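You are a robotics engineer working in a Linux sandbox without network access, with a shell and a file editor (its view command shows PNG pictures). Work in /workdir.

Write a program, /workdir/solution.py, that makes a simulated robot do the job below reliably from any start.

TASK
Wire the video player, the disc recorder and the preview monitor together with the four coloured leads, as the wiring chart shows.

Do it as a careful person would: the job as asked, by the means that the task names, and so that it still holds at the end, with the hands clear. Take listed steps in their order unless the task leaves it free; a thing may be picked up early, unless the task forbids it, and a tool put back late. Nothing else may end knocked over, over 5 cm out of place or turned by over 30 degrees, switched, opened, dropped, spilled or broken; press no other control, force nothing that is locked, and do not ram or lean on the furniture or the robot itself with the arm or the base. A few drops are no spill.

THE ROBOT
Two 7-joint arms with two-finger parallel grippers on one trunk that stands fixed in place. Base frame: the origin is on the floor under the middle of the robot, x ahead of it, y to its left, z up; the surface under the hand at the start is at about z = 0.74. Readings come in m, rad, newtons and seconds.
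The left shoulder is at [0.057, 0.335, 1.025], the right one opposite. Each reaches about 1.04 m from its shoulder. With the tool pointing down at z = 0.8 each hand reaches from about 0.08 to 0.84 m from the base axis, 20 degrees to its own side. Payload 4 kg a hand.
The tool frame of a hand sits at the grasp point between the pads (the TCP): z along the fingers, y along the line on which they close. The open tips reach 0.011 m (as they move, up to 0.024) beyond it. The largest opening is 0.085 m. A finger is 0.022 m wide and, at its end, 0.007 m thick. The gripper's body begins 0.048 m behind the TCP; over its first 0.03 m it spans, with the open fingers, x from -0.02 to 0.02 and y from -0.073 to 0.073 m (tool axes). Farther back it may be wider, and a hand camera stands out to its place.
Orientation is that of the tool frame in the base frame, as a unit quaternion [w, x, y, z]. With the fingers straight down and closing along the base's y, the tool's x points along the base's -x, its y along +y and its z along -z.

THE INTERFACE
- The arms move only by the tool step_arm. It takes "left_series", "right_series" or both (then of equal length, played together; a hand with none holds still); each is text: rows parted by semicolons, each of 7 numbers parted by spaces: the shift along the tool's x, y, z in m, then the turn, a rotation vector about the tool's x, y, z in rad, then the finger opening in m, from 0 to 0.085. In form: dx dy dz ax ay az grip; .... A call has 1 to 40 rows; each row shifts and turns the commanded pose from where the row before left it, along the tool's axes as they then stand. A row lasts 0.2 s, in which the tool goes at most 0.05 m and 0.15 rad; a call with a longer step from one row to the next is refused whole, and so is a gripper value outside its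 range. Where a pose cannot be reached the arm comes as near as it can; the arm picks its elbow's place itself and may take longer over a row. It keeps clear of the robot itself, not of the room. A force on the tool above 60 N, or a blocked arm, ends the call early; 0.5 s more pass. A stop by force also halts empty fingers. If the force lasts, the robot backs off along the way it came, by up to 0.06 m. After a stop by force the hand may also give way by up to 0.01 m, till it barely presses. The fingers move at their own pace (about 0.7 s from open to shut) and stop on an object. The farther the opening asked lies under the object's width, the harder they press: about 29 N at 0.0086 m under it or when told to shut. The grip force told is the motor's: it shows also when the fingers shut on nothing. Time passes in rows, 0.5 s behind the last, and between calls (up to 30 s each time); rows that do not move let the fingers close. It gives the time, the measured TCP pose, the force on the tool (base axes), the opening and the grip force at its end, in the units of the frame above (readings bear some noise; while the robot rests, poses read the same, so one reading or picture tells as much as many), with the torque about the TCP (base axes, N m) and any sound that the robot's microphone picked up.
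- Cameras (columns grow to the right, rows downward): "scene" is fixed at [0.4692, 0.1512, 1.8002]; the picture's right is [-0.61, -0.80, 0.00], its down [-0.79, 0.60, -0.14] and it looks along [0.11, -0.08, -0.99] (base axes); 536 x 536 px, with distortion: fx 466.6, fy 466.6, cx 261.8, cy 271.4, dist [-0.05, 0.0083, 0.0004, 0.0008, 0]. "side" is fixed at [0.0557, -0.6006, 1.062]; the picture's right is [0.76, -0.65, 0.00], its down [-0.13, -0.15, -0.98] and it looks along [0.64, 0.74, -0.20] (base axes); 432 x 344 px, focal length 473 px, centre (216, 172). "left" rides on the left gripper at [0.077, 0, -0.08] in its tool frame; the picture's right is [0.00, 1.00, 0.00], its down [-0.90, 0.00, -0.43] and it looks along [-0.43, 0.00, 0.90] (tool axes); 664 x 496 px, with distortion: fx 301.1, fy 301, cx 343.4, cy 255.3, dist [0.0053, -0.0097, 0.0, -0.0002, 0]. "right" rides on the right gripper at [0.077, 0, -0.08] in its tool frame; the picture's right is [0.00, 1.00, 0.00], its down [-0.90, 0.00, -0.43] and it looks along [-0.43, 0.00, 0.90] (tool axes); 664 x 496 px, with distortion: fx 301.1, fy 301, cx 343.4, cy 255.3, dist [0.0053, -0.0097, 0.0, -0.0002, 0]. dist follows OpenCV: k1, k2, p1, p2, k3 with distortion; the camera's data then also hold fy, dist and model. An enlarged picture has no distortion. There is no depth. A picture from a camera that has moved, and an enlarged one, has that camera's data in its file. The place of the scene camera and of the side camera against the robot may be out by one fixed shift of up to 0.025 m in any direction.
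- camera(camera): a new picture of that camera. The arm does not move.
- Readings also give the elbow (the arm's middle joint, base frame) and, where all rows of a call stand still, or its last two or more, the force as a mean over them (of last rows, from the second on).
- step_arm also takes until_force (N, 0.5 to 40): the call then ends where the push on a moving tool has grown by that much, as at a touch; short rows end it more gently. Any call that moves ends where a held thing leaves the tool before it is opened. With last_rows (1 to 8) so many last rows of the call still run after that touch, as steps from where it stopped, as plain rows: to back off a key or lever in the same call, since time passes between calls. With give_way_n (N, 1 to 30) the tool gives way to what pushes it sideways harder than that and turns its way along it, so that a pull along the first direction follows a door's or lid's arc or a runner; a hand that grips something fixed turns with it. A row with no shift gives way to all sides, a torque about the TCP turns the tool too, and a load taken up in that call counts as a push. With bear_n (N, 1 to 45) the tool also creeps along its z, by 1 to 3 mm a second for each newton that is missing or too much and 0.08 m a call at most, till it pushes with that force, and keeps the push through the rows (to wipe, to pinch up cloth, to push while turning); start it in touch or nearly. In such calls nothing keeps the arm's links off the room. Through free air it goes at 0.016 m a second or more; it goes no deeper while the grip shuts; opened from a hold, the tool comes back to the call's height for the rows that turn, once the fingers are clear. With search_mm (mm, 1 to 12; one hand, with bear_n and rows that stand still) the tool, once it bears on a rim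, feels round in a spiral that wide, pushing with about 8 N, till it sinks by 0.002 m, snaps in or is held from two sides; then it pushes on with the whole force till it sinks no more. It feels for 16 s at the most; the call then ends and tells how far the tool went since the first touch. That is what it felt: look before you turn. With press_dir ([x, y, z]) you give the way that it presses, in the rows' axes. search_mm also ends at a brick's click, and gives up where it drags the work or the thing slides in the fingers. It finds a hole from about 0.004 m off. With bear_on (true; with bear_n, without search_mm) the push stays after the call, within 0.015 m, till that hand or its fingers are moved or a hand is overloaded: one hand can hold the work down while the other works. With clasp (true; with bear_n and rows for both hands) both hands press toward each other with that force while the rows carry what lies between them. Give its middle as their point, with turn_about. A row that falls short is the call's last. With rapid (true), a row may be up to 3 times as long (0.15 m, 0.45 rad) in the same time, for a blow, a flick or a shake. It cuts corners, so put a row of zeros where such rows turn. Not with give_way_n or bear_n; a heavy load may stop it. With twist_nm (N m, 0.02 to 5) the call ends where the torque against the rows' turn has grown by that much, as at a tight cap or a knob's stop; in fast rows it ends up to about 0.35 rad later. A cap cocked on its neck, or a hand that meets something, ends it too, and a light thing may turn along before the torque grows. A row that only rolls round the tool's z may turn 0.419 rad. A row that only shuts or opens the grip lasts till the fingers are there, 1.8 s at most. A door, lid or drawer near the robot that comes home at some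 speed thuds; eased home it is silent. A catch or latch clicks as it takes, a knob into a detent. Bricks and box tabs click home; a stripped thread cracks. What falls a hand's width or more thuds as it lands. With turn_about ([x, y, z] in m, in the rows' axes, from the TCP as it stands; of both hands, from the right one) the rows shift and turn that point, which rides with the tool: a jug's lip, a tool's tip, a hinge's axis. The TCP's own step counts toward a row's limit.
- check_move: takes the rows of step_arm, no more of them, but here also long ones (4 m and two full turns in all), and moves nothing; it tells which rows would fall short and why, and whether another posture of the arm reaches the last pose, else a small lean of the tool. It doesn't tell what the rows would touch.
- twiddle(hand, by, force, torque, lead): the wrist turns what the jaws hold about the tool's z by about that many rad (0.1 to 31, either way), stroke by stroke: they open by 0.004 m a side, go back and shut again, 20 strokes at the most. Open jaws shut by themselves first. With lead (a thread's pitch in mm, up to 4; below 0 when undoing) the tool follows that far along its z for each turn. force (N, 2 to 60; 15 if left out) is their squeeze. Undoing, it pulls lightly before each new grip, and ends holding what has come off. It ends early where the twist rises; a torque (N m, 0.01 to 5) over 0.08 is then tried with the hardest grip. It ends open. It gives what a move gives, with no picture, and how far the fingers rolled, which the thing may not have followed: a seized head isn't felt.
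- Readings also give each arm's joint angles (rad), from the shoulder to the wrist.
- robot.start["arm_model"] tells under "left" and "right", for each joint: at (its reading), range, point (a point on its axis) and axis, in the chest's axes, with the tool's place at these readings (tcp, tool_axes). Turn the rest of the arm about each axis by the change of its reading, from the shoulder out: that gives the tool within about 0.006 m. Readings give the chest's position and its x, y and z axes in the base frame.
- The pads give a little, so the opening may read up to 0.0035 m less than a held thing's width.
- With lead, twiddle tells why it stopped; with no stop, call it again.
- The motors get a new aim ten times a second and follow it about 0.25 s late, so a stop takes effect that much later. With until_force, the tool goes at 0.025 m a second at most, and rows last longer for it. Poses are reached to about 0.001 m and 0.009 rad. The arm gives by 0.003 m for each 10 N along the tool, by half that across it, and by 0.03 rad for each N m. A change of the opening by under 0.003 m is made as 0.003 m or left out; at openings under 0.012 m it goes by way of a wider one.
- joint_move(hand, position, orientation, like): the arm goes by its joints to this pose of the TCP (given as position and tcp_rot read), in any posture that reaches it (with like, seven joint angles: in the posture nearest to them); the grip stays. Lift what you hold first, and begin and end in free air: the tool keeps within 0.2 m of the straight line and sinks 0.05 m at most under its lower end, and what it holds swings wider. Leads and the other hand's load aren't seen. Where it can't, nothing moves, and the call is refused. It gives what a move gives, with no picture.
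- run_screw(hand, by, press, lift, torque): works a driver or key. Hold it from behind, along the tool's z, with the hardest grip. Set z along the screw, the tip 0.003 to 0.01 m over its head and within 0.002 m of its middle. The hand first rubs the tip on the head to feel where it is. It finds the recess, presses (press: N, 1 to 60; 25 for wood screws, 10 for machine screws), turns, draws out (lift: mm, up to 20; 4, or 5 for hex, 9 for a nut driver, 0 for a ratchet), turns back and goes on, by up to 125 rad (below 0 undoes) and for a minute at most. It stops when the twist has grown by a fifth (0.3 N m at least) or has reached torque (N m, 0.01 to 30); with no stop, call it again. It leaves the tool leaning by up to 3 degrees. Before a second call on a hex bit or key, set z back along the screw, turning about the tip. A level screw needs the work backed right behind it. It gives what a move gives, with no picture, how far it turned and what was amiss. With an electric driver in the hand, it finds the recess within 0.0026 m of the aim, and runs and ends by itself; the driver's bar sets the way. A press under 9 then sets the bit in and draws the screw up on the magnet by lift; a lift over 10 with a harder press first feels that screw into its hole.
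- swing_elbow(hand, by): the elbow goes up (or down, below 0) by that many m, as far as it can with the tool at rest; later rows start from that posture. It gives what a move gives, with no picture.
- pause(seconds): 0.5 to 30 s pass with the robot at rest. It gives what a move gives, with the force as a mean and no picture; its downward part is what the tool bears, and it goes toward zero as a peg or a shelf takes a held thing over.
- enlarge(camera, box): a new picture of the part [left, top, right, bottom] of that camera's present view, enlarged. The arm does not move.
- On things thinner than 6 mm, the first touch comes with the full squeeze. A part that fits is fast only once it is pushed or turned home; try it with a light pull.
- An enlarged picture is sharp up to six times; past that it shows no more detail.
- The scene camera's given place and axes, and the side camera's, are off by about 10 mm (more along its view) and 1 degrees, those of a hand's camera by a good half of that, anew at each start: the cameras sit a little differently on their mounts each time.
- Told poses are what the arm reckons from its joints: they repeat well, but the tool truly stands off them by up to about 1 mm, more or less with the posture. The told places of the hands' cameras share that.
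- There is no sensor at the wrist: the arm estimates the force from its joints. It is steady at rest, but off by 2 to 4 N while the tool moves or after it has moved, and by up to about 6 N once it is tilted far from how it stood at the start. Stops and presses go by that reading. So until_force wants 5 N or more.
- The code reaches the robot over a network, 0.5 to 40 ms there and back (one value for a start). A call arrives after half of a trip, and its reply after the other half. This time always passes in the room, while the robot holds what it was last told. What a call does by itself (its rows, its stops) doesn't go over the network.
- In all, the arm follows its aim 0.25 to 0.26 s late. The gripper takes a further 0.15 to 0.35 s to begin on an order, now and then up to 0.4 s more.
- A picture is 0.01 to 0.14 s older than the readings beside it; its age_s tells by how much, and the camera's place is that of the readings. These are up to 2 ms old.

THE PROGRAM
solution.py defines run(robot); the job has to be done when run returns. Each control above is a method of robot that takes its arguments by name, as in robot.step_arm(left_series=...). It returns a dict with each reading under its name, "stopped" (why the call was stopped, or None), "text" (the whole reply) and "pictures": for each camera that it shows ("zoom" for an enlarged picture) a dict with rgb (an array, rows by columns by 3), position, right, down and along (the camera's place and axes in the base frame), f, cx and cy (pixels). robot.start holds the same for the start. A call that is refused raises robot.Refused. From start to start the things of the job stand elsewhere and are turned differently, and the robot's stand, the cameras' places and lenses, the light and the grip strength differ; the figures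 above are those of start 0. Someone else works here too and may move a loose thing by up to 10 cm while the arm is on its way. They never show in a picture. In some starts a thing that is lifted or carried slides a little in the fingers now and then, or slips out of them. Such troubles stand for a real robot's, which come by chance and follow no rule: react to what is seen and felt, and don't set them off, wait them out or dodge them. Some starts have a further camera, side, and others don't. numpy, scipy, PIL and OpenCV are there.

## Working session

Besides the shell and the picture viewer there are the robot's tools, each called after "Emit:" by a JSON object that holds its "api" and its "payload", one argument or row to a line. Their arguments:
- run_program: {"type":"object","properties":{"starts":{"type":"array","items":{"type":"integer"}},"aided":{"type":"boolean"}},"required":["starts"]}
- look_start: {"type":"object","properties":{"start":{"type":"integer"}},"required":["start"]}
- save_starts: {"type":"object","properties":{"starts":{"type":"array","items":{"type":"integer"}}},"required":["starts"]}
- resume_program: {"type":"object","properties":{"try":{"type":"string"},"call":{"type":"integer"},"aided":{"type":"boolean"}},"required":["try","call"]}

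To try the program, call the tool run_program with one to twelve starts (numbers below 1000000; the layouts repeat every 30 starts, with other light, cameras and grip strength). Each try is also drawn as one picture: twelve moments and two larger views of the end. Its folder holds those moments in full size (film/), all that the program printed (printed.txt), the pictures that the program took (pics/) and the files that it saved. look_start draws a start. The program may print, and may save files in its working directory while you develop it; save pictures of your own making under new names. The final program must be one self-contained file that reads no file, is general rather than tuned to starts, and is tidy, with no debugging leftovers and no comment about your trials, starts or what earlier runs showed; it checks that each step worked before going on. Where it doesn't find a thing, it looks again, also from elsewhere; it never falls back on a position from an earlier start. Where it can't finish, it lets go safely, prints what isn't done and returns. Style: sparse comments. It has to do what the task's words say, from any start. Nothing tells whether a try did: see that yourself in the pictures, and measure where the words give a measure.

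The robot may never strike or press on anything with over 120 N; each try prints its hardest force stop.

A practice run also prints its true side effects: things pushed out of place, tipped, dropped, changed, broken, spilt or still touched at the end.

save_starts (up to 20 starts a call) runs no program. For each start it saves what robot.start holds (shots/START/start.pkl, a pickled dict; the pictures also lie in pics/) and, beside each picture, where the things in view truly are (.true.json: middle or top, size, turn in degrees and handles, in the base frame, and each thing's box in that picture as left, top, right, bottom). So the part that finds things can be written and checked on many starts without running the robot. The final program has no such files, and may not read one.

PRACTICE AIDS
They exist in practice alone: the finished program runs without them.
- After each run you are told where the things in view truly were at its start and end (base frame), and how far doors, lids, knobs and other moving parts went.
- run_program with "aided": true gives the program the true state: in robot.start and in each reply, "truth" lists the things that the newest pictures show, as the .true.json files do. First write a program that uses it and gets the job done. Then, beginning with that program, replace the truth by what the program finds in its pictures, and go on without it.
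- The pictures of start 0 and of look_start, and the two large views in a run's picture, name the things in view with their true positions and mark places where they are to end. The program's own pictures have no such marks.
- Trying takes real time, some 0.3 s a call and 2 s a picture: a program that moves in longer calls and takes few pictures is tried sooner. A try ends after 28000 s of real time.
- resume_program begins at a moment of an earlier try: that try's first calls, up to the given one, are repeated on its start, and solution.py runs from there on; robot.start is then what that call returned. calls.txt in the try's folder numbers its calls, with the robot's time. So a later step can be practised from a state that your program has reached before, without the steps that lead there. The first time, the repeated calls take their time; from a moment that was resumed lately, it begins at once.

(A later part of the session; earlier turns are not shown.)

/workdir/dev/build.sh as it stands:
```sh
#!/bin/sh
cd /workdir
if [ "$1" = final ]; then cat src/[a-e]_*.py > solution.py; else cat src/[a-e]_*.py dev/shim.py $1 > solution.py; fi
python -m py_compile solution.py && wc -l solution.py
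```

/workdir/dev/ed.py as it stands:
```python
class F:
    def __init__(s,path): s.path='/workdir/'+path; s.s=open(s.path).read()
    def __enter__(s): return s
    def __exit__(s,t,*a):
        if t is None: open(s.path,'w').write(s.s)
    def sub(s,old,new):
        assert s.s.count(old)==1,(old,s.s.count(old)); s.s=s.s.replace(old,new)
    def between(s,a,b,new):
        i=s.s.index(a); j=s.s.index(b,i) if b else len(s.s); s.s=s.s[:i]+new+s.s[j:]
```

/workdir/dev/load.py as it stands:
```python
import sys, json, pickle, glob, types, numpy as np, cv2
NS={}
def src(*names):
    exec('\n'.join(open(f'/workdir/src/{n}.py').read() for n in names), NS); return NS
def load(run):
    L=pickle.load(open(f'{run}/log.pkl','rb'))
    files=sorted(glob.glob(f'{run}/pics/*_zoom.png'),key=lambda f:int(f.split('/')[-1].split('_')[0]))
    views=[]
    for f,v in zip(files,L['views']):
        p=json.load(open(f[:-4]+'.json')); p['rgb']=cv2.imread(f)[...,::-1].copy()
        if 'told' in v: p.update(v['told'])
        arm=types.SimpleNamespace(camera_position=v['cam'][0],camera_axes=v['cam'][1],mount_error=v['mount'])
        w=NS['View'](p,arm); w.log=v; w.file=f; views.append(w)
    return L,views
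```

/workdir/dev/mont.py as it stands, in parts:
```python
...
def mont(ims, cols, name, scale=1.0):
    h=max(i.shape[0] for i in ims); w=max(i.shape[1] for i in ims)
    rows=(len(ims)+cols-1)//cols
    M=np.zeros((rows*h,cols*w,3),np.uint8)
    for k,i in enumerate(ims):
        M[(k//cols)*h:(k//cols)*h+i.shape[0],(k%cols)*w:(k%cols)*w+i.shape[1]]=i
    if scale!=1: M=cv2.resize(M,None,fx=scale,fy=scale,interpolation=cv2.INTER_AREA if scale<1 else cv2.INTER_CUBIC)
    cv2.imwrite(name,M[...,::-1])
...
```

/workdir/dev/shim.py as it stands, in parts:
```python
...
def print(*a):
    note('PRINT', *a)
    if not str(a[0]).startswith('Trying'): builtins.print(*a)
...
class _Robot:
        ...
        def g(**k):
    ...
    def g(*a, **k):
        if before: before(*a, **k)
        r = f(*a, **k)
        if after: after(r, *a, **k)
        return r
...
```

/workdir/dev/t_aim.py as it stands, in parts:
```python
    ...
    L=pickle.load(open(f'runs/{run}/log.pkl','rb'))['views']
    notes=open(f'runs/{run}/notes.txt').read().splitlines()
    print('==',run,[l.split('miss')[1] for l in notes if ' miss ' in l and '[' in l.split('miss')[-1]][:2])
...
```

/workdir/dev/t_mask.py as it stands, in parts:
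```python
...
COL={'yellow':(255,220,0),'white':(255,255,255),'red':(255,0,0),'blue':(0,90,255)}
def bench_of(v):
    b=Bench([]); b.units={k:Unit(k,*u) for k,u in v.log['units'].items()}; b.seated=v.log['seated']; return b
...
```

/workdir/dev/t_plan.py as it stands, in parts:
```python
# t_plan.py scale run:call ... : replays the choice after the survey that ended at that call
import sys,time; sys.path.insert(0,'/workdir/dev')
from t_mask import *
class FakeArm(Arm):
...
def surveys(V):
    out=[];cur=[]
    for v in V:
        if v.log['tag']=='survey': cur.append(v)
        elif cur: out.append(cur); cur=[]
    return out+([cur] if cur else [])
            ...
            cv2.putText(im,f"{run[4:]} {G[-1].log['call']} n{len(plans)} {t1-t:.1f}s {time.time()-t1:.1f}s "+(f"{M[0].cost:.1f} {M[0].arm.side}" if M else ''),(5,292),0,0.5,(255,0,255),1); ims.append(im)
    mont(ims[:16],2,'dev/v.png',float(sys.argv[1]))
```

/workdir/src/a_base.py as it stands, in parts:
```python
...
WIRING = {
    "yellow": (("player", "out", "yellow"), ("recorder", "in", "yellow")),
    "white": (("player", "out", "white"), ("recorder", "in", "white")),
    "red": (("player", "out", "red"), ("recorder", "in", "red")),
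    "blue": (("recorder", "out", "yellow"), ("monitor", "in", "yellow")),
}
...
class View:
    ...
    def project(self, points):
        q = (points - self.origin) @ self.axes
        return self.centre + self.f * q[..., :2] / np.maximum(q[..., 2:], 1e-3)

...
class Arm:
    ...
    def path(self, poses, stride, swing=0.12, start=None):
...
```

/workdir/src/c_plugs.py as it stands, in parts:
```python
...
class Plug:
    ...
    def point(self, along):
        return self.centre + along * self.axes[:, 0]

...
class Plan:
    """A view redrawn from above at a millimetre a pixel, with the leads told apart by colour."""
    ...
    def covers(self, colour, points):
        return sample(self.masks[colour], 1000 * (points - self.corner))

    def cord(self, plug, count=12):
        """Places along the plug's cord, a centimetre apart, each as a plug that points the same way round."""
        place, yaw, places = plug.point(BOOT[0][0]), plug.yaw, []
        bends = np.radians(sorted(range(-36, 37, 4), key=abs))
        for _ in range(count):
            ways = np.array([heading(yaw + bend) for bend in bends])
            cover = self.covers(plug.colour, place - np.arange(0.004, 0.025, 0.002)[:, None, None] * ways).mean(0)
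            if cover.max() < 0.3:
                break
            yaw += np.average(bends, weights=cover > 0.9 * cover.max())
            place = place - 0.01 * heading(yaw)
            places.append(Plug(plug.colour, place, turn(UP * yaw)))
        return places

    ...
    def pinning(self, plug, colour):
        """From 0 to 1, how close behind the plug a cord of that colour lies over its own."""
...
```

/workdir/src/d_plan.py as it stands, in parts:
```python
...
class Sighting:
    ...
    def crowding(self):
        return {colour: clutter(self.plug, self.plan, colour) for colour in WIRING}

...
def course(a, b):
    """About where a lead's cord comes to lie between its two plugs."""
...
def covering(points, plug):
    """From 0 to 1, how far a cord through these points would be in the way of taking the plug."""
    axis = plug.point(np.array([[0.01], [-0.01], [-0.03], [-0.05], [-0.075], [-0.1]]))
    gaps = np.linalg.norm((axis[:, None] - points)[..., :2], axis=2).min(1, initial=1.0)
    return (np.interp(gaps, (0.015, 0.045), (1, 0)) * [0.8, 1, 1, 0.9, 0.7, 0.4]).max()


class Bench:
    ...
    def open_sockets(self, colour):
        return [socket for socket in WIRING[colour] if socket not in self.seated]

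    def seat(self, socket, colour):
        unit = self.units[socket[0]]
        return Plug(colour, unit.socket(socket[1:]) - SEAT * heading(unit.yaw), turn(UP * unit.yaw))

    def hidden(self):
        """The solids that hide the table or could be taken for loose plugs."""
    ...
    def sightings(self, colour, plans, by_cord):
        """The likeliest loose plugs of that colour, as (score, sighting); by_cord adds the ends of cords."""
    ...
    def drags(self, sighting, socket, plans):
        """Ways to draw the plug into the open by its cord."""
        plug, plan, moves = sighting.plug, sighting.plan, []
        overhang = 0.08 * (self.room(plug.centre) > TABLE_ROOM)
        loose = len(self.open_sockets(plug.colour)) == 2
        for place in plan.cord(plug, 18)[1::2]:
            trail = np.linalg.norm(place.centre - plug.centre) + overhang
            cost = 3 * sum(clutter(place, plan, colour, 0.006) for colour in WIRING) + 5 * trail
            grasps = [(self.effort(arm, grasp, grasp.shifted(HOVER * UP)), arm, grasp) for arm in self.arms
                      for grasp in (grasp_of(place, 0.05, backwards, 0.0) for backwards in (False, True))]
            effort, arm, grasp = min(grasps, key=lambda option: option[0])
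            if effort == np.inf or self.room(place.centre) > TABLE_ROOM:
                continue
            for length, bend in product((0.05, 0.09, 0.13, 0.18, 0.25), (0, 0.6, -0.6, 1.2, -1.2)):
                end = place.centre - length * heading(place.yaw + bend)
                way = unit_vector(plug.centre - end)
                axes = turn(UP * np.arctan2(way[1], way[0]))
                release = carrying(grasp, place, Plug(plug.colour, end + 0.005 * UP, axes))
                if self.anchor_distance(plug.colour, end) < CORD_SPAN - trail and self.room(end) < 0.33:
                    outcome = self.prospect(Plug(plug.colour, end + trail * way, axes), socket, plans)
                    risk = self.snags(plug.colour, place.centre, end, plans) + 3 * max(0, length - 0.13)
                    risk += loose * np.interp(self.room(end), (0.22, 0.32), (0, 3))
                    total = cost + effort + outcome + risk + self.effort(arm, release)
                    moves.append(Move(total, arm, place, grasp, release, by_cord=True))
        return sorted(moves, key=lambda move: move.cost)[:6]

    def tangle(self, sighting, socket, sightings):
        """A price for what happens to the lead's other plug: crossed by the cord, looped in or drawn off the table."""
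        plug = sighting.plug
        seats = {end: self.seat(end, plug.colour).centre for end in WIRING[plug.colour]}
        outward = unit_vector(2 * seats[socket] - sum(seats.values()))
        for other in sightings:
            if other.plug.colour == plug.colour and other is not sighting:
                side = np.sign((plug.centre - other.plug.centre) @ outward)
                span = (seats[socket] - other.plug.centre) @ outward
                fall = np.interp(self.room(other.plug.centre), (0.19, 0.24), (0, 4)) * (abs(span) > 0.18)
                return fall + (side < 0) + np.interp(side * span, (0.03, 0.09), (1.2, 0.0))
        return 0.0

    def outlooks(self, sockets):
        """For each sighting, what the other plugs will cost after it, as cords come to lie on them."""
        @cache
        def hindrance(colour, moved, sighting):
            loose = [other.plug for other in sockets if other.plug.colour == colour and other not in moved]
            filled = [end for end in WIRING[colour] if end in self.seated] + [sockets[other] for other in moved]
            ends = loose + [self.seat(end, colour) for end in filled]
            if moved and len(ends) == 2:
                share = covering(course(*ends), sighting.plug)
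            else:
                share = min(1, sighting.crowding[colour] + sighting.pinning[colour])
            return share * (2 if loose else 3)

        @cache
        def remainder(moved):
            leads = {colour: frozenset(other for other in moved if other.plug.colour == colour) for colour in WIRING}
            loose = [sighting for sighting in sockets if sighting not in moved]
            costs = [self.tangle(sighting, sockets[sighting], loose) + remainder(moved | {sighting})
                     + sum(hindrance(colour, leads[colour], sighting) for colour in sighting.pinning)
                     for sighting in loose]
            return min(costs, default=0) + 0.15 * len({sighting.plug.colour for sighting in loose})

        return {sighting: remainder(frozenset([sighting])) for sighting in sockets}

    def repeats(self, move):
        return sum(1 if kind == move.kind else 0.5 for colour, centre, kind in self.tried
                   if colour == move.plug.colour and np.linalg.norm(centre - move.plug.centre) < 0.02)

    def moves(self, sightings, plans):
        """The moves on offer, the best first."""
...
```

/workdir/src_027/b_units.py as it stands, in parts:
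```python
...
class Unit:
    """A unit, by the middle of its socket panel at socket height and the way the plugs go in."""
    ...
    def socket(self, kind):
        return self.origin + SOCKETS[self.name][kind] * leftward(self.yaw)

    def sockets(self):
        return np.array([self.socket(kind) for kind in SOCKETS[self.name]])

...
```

```bash
cd /workdir && cp -r src src_030 && python - <<'EOF'
import sys; sys.path.insert(0,'dev')
from ed import F
with F('src/c_plugs.py') as f:
    f.sub('''    def cord(self, plug, count=12):
        """Places along the plug's cord, a centimetre apart, each as a plug that points the same way round."""
''','''    def cord(self, plug, count, beneath=0.0):
        """Places along the plug's cord, a centimetre apart, each as a plug that points the same way round.

        Where other cords lie, it is taken to run beneath them with that likelihood.
        """
''')
    f.sub('''            cover = self.covers(plug.colour, place - np.arange(0.004, 0.025, 0.002)[:, None, None] * ways).mean(0)
            if cover.max() < 0.3:
''','''            ahead = place - np.arange(0.004, 0.025, 0.002)[:, None, None] * ways
            cover = np.max([self.covers(colour, ahead) * (1 if colour == plug.colour else beneath)
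                            for colour in (WIRING if beneath else [plug.colour])], 0).mean(0) * (1 - beneath * bends ** 2)
            if cover.max() < 0.3:
''')
with F('src/d_plan.py') as f:
    f.sub("plan.cord(plug, 18)[1::2]","plan.cord(plug, 18, beneath=0.75)[1::2]")
    f.sub('''                     + sum(hindrance(colour, leads[colour], sighting) for colour in sighting.pinning)
''','''                     + sum(hindrance(colour, leads[colour], sighting) for colour in sighting.pinning)
                     * (2 if leads[sighting.plug.colour] or sighting.plug.colour in self.seated.values() else 1)
''')
EOF
cat > dev/t_trace.py <<'EOF'
# traces with and without 'beneath' at surveys that were followed by a drag
import sys; sys.path.insert(0,'/workdir/dev')
from t_plan import *
import re
ims=[]
for run in sys.argv[2:]:
    calls=[(int(m[1]),m[2]) for l in open(f'runs/{run}/notes.txt') if (m:=re.match(r'\[\s*(\d+).*MOVE \w+ (\w+).*drag',l))]
    L,V=load('runs/'+run); GG=surveys(V)
    for call,colour in calls[:4]:
        G=[g for g in GG if g[-1].log['call']<=call][-1]; G=[v for v in G if v.log['call']>call-24][-9:]
        b=bench_of(G[0]); plans=[Plan(v,b.hidden()) for v in G]
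        S=[s for _,s in b.sightings(colour,plans,True)]
        if not S: continue
        s=max(S,key=lambda s:sum(s.crowding.values())+sum(s.pinning.values())); p=s.plan
        c=s.plug.point(-0.07); g=np.dstack(np.meshgrid(np.arange(-150,150),np.arange(-150,150)))*0.0008
        W=c+g[...,:1]*[0,-1,0]+g[...,1:]*[-1,0,0]; im=cv2.remap(p.view.rgb,p.view.project(W).astype(np.float32),None,cv2.INTER_LINEAR)
        T=lambda q:(int(150-(q[1]-c[1])/0.0008),int(150-(q[0]-c[0])/0.0008))
        for q in p.cord(s.plug,18): cv2.circle(im,T(q.centre),4,(255,0,255),1)
        for q in p.cord(s.plug,18,0.75): cv2.circle(im,T(q.centre),2,(0,160,0),-1)
        cv2.putText(im,f"{run[1:3]}_{run[9:]} {call} {colour}",(3,14),0,0.5,(0,0,0),1); ims.append(im)
mont(ims[:36],6,'dev/v.png',float(sys.argv[1]))
EOF
python dev/t_trace.py 0.8 030_start37 030_start36 030_start38 026_start22 025_start7 024_start3 026_start19 030_start53 027_start45 027_start32 027_start48
```

```text
(no output)
```

View /workdir/dev/v.png

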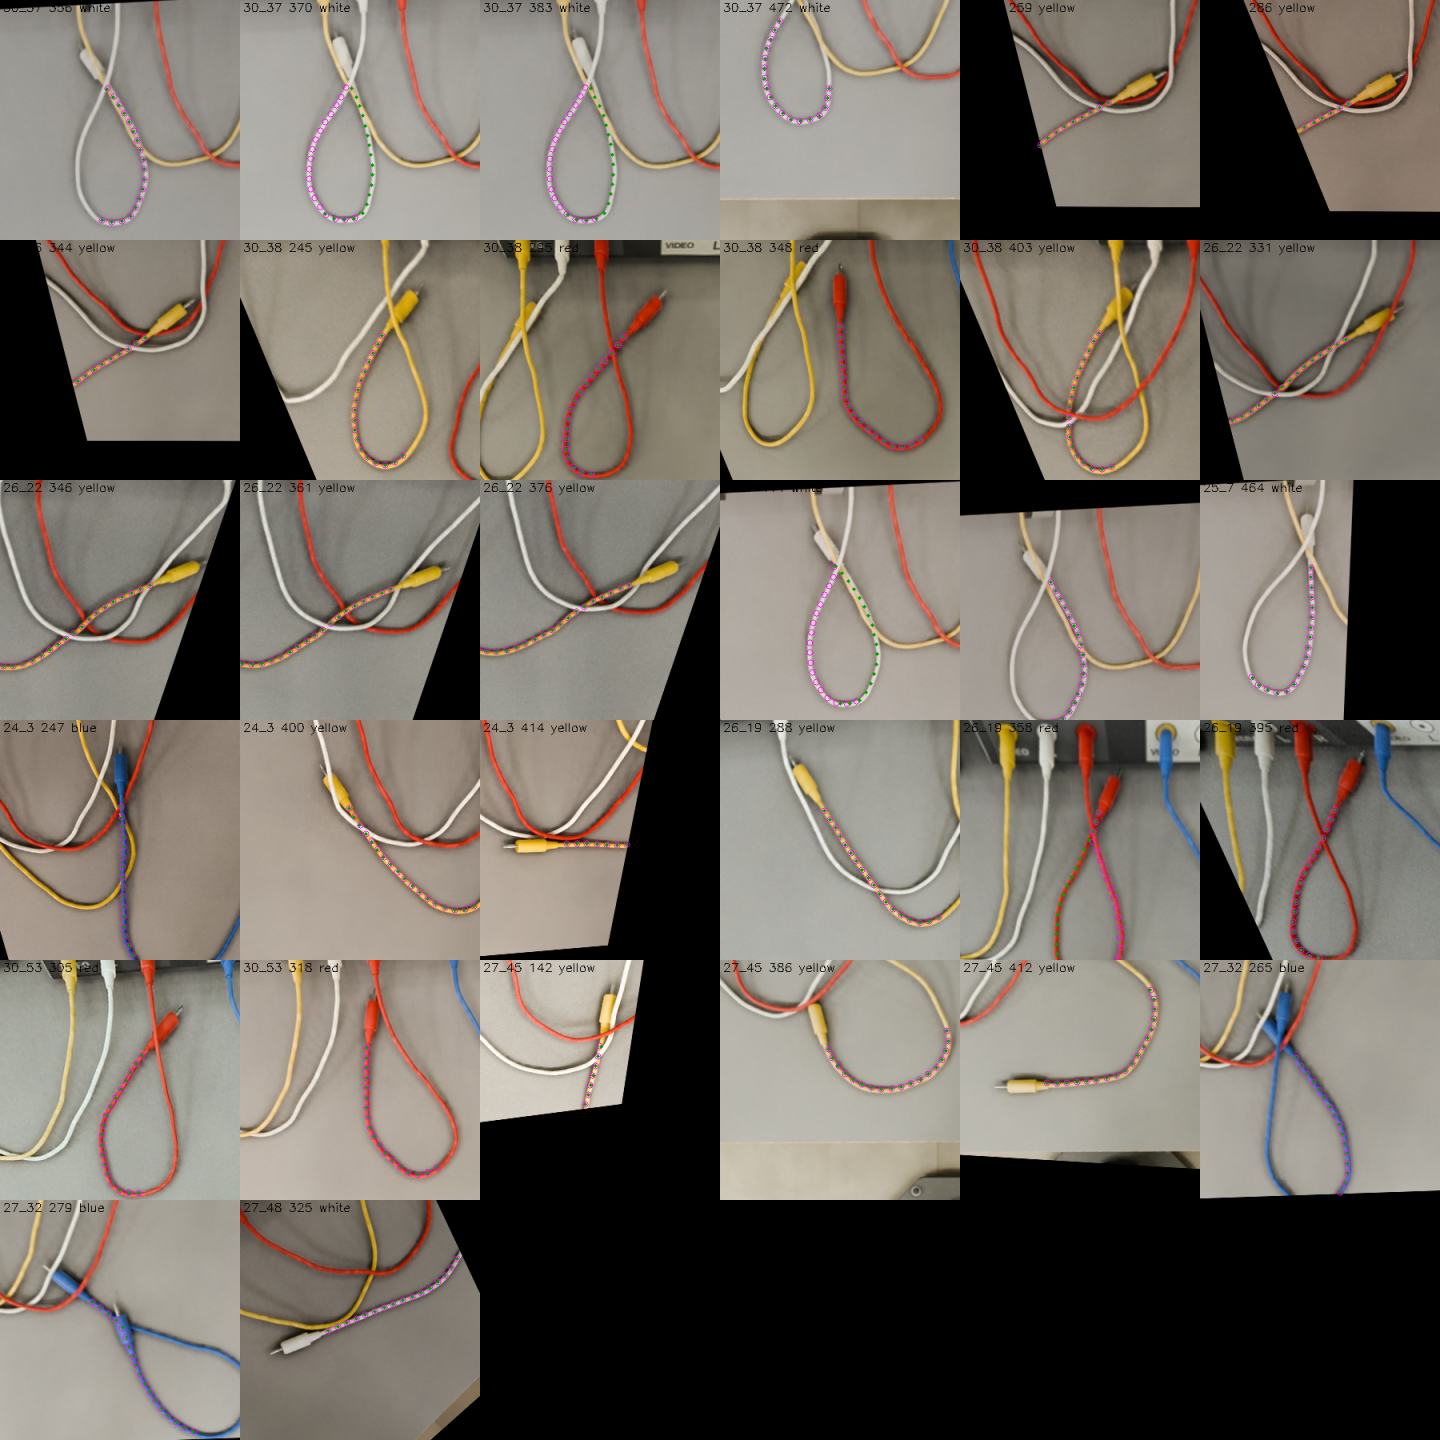

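```bash
cd /workdir && cat > dev/t_loop.py <<'EOF'
import sys,re,glob,pickle; sys.path.insert(0,'/workdir/dev')
from load import *
N=src('a_base','b_units'); globals().update({k:v for k,v in N.items() if not k.startswith('__')})
rows=[]
for d in sorted(sum((glob.glob(f'/workdir/runs/{r}_*') for r in sys.argv[1:]),[])):
    V=pickle.load(open(d+'/log.pkl','rb'))['views']; U=[v for v in V if v['tag']=='survey'][0]['units']; U={k:Unit(k,*u) for k,u in U.items()}
    S=[]; pend=None; lines=open(d+'/notes.txt').read().splitlines()
    for i,l in enumerate(lines):
        if 'survey' in l:
            S=[(c,float(x),float(y),int(a),r) for c,x,y,a,r in re.findall(r' (\w)\??\((\S+?),(\S+?),(-?\d+)(\S*)\)',l)]
            if pend:
                c=pend[2]; nxt=[m[1] for k in lines[i:] if (m:=re.search(r'MOVE \w+ '+c+r'\w+ .*-> \(\'(\w+)',k))]
                rows.append((*pend,[p[1:] for p in S if p[0]==c],' '.join(n[:4] for n in nxt[:4]))); pend=None
        m=re.search(r"MOVE (\w+) (\w+) \[\s*(\S+)\s+(\S+?)\s*\].*-> \('(\w+)', '(\w+)', '(\w+)'",l)
        if m:
            c=m[2][0]; P=[p for p in S if p[0]==c]
            if len(P)==2:
                y=float(m[4]); o=max(P,key=lambda p:abs(p[2]-y)+abs(p[1]-float(m[3]))); s=U[m[5]].socket((m[6],m[7]))
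                sg=np.sign(y-o[2]); pend=(round(sg*(s[1]-o[2]),3),d.split('/')[-1],c,int(sg*o[3]),round(s[0]-o[1],2))
for r in sorted(rows)[:34]: print(*r)
EOF
python dev/t_loop.py 024 025 026 027 030
```

```text
-0.104 025_start29 b -75 0.21 [(0.68, 0.31, 90, '')] reco
-0.055 027_start45 y -44 0.23 [(0.45, 0.16, 20, ',c1.4')] drag drag play
-0.053 025_start29 r -45 0.06 [(0.59, 0.43, 15, ',c2.0')] drag play
-0.042 030_start38 r 25 0.05 [(0.64, -0.01, -45, ',c1.7')] drag drag play
-0.035 026_start19 r 10 0.12 [(0.58, 0.01, -45, ',c2.0')] drag drag play
-0.026 025_start7 w 30 0.08 [(0.56, 0.23, 15, ',c3.2')] drag drag drag reco
-0.026 027_start53 r 40 0.09 [(0.61, -0.04, -45, ',c2.0,y0.8')] drag drag play
-0.026 030_start53 r 40 0.09 [(0.61, -0.04, -50, ',c2.0,y0.8')] drag drag play
-0.024 030_start38 y 15 0.13 [(0.61, 0.1, -40, ',c3.5')] drag play drag play
-0.023 030_start37 w 30 0.08 [(0.55, 0.23, 28, ',c3.0,y1.0')] drag drag drag reco
-0.022 027_start56 r 10 0.08 [(0.54, 0.07, -15, ',c0.9')] drag drag drag play
-0.017 030_start57 y -20 0.2 [(0.48, -0.04, 30, ',c3.6,r1.0')] drag play
-0.013 025_start29 y -15 0.11 [(0.48, 0.51, 35, '')] play
0.003 027_start48 w -70 0.26 [(0.33, 0.55, 100, ',y1.0')] drag play
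0.023 027_start58 r -20 0.13 [(0.55, 0.09, 20, '')] play
0.043 026_start19 b -5 0.1 [(0.64, -0.19, 0, '')] reco
0.05 027_start58 b -10 0.08 [(0.63, -0.21, 0, '')] reco
0.056 027_start56 y 0 0.11 [(0.52, 0.22, 15, '')] drag play play rela
0.056 030_start56 y 0 0.11 [(0.52, 0.22, 15, '')] play
0.061 025_start12 y 15 0.05 [(0.61, 0.06, -10, '')] play
0.072 027_start56 b 0 0.16 [(0.59, -0.08, 25, '')] reco drag drag drag
0.076 024_start6 b -25 0.19 [(0.6, -0.22, 5, '')] reco
0.08 025_start8 b -10 0.1 [(0.58, -0.16, 5, '')] reco
0.08 025_start9 y 30 0.1 [(0.62, 0.14, 10, '')] play
0.082 026_start21 y 0 0.1 [(0.62, 0.13, 0, '')] play
0.082 030_start39 y 30 0.09 [(0.62, 0.13, 10, '')] play
0.085 027_start43 b -15 0.13 [(0.54, -0.19, -30, '')] moni
0.086 030_start37 y 10 0.1 [(0.55, 0.15, 10, '')] play
0.087 030_start36 b -25 0.2 [(0.61, -0.22, 5, '')] reco
0.088 030_start38 b -10 0.09 [(0.58, -0.16, 5, '')] reco
0.089 025_start7 y 10 0.09 [(0.55, 0.14, 15, '')] play
0.092 026_start16 y -5 0.16 [(0.56, 0.1, 40, '')] play
0.092 030_start53 y 0 0.1 [(0.59, 0.14, 15, '')] play
0.093 026_start19 y 0 0.12 [(0.56, 0.2, 20, '')] drag play
```

```bash
cd /workdir && python - <<'EOF'
import sys; sys.path.insert(0,'dev')
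from ed import F
with F('src/d_plan.py') as f:
    f.sub("return fall + (side < 0) + np.interp(side * span, (0.03, 0.09), (1.2, 0.0))","return fall + (side < 0) + np.interp(side * span, (-0.015, 0.03, 0.08), (5, 0.8, 0))")
    f.between("    def outlooks(self, sockets):","    def repeats(self",'''    def outlooks(self, sockets):
        """For each sighting, what the other plugs will cost after it, as cords come to lie on them."""
        @cache
        def hindrance(colour, moved, sighting):
            loose = [other.plug for other in sockets if other.plug.colour == colour and other not in moved]
            filled = [end for end in WIRING[colour] if end in self.seated] + [sockets[other] for other in moved]
            ends = loose + [self.seat(end, colour) for end in filled]
            if moved and len(ends) == 2:
                share = covering(course(*ends), sighting.plug)
            else:
                share = min(1, sighting.crowding[colour] + sighting.pinning[colour])
            return share * (2 if loose else 3)

        @cache
        def remainder(moved):
            leads = {colour: frozenset(other for other in moved if other.plug.colour == colour) for colour in WIRING}
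            loose = [sighting for sighting in sockets if sighting not in moved]
            # A plug is harder to draw free once its lead's other end is in.
            anchored = {sighting.plug.colour for sighting in moved} | set(self.seated.values())
            costs = [self.tangle(sighting, sockets[sighting], loose) + remainder(moved | {sighting})
                     + sum(hindrance(colour, leads[colour], sighting) for colour in sighting.pinning)
                     * (2 if sighting.plug.colour in anchored else 1) for sighting in loose]
            return min(costs, default=0) + 0.15 * len({sighting.plug.colour for sighting in loose})

        return {sighting: remainder(frozenset([sighting])) for sighting in sockets}

''')
EOF
grep -n "def repeats" src/d_plan.py; awk 'length>120{print FILENAME": "FNR}' src/*.py; python dev/t_plan.py 0.8 030_start37:66,102,145,306 030_start36:66,101,145,187,250 030_start38:66,102,240 026_start22:66,102,145
```

```text
298:    def repeats(self, move):
src/c_plugs.py: 190Traceback (most recent call last):
  File "/workdir/dev/t_plan.py", line 35, in <module>
    if calls and not any(G[0].log['call']<=int(c)<=G[-1].log['call'] for c in calls): continue
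                     ~~~^^^^^^^^^^^^^^^^^^^^^^^^^^^^^^^^^^^^^^^^^^^^^^^^^^^^^^^^^^^^
  File "/workdir/dev/t_plan.py", line 35, in <genexpr>
    if calls and not any(G[0].log['call']<=int(c)<=G[-1].log['call'] for c in calls): continue
                                           ~~~^^^
ValueError: invalid literal for int() with base 10: '66,102,145,306'
```

View /workdir/dev/v.png

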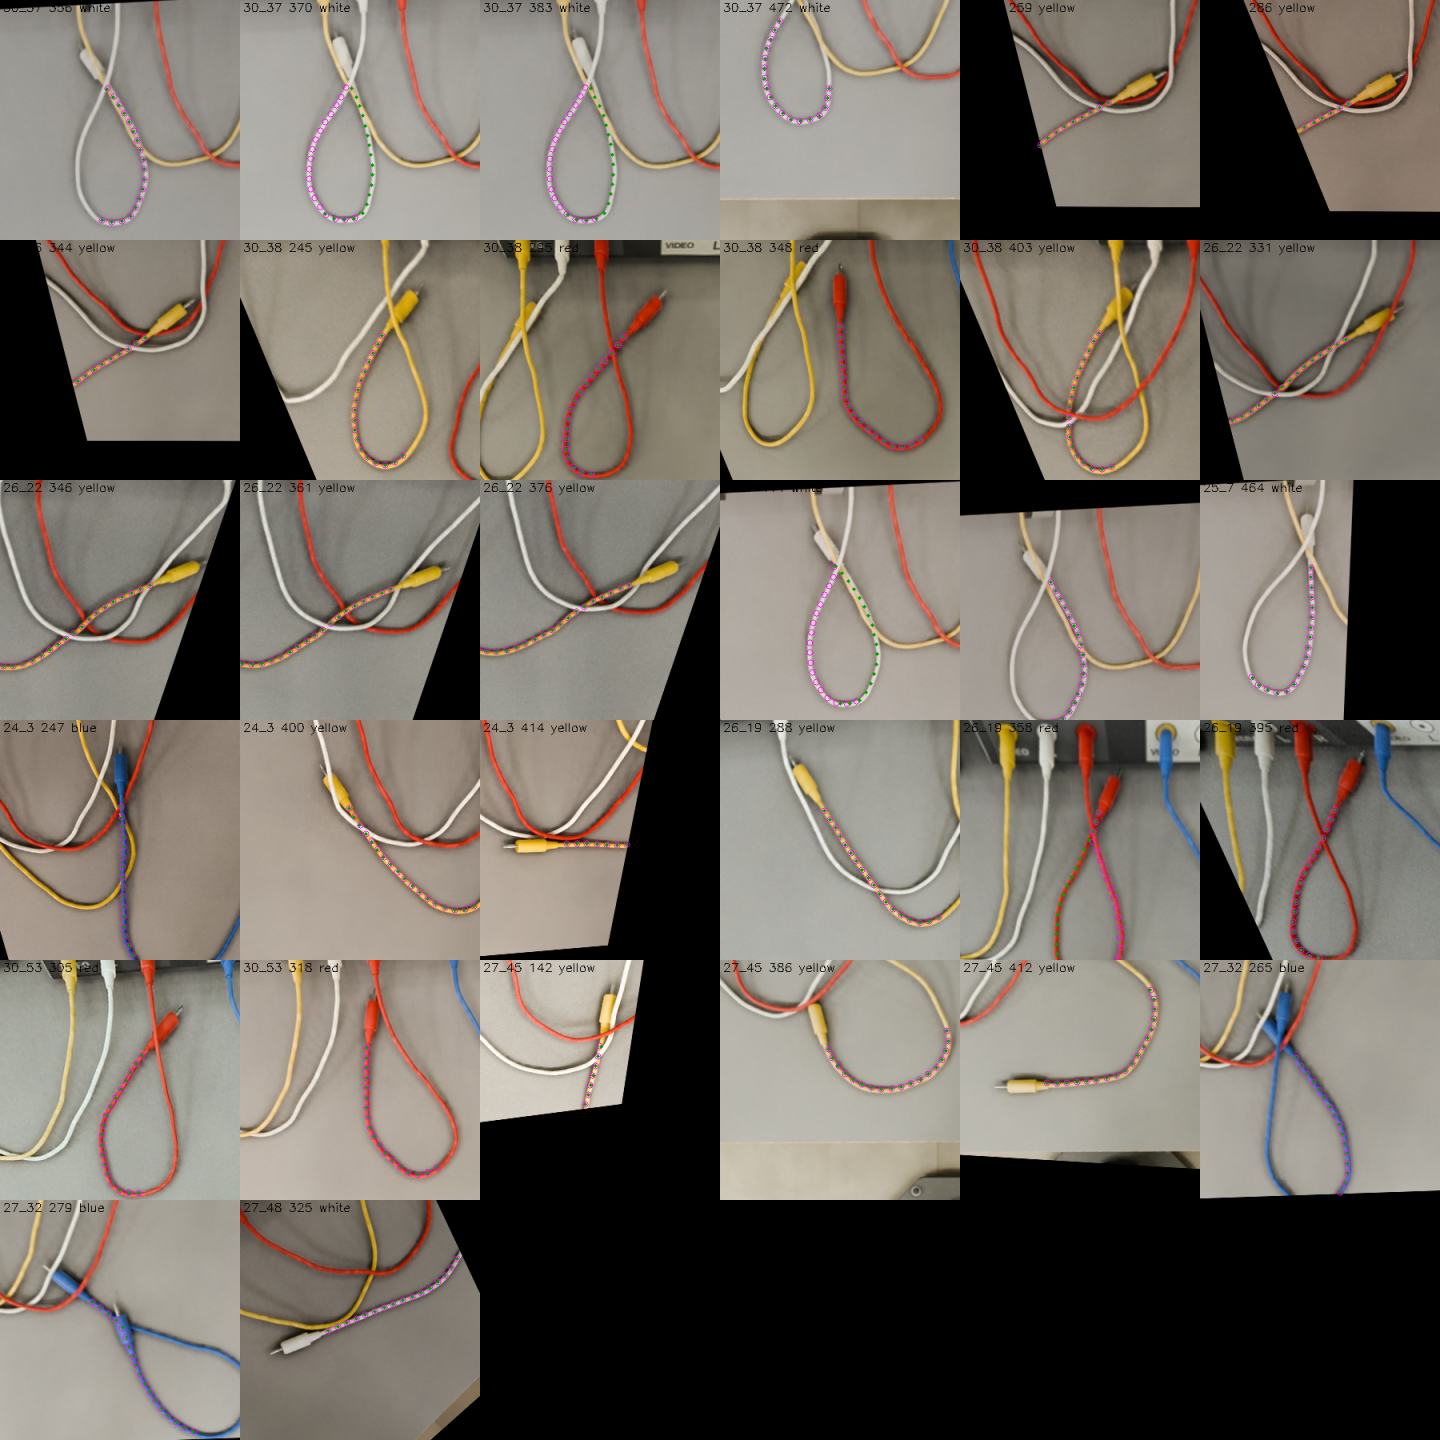

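```bash
cd /workdir && python - <<'EOF'
import sys; sys.path.insert(0,'dev')
from ed import F
with F('src/c_plugs.py') as f:
    f.sub('''            cover = np.max([self.covers(colour, ahead) * (1 if colour == plug.colour else beneath)
                            for colour in (WIRING if beneath else [plug.colour])], 0).mean(0) * (1 - beneath * bends ** 2)
''','''            layers = [self.covers(colour, ahead) * (1 if colour == plug.colour else beneath) for colour in WIRING]
            cover = np.max(layers, 0).mean(0) * (1 - beneath * bends ** 2)
''')
EOF
cat > dev/t_diff.py <<'EOF'
import sys; sys.path.insert(0,'/workdir/dev')
from t_plan import *
import re
from multiprocessing import Pool
def one(run):
    lines=open(f'runs/{run}/notes.txt').read().splitlines(); out=[]
    L,V=load('runs/'+run); last=0
    for i,l in enumerate(lines):
        m=re.match(r'\[\s*(\d+).*survey (\d+) views',l)
        if not m: continue
        G=[v for v in V if v.log['tag']=='survey' and v.log['call']<=int(m[1])][-int(m[2]):]
        old=next((mm for k in lines[i:] if (mm:=re.search(r"MOVE \w+ (\w).* -> \('(\w+)",k))),None)
        if not old: continue
        b=bench_of(G[0]); b.arms=[FakeArm('left'),FakeArm('right')]
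        plans=[Plan(v,b.hidden()) for v in G]
        S=[s for c in COL if b.open_sockets(c) for _,s in b.sightings(c,plans,len(G)>3)]
        M=list(islice(b.moves(S,plans),1))
        n=lambda c,k:c+{'drag':'~','relay':'>','player':'P','recorder':'R','monitor':'M'}[k]
        o=n(old[1],old[2]); w=n(M[0].plug.colour[0],M[0].socket[0] if M[0].socket else 'drag' if M[0].by_cord else 'relay') if M else '-'
        out.append(o if o==w else f'{o}[{w} {M[0].cost if M else 0:.1f}]')
        if len(out)>=9: break
    return run+' '+' '.join(out)
if __name__=='__main__':
    for r in Pool(6).imap(one,sys.argv[1:]): print(r)
EOF
time python dev/t_diff.py $(cd runs; ls -d 030_* 026_* 027_start45 027_start48 025_start29)
```

```text
025_start29 yR bM[w> 8.7] rR[w> 8.6] bR yP r~ rP w~ w>[wR 1.6]
026_start16 yR wR[yP 5.5] yP wP rP rR b~ bR bM
026_start17 yP yR wR[bM 5.1] wP rP rR bR bM
026_start19 yR[wP 10.4] wR wP bM[y~ 5.8] rR[y~ 5.8] bR[y~ 6.6] y~ yP r~
026_start20 wR wP y~ yP yR rP rR bR bM
026_start21 yR wP yP rP w~ rR bM bR w>
026_start22 yP rP rR bR[y~ 9.5] bM wR[y~ 8.9] wP[yR 7.4] y~ y~
027_start45 wR rP[wP 4.4] y~[wP 6.1] rR[wP 1.7] bM[wP 1.1] bR wP yR[y~ 4.2] y~
027_start48 yP w>[bM 7.0] wR[yR 5.7] yR[w> 7.2] rP[w~ 4.5] rR[w~ 7.1] bR[w~ 6.0] bM[w~ 5.5] w~
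030_start31 yP rP[yR 8.0] bR bM w~[y~ 7.9] wR[y~ 4.9] wP r~[yR 7.3] yR
030_start33 yR wR[yP 5.0] yP wP rP rR b~ bM bR
030_start35 rP wR wP bM rR y~ bR yP yR
030_start36 yP rP wR bM[y~ 12.4] rR[y~ 7.2] y~ y~ bR[y~ 9.5] y~
030_start37 yR yP rP rR bR bM wP[w~ 6.6] w~ w~
030_start38 wR bM yP wP yR[yP 2.2] y~ rR[y~ 7.7] r~ bR[rP 9.3]
030_start39 yR wR[yP 5.0] wP yP rP rR bR bM
030_start40 rP yP wR wP[yR 18.9] yR rR bR bM
030_start41 yP[yR 7.5] yR bM bR rP rR w~ wR wP
030_start53 yR wR[yP 5.1] wP bM[yP 4.1] rR[yP 3.9] bR yP r~ r~
030_start56 yR[yP 5.8] wR[yP 5.0] yP[wP 6.9] rP[w~ 6.0] rR bR[w~ 6.4] bM w~ wP
030_start57 wR wP rP yR[bM 4.1] y~ yP rR bR bM
real	1m17.056s
user	2m28.214s
sys	0m3.252s
```

```bash
cd /workdir && dev/build.sh
```

```text
1562 solution.py
```

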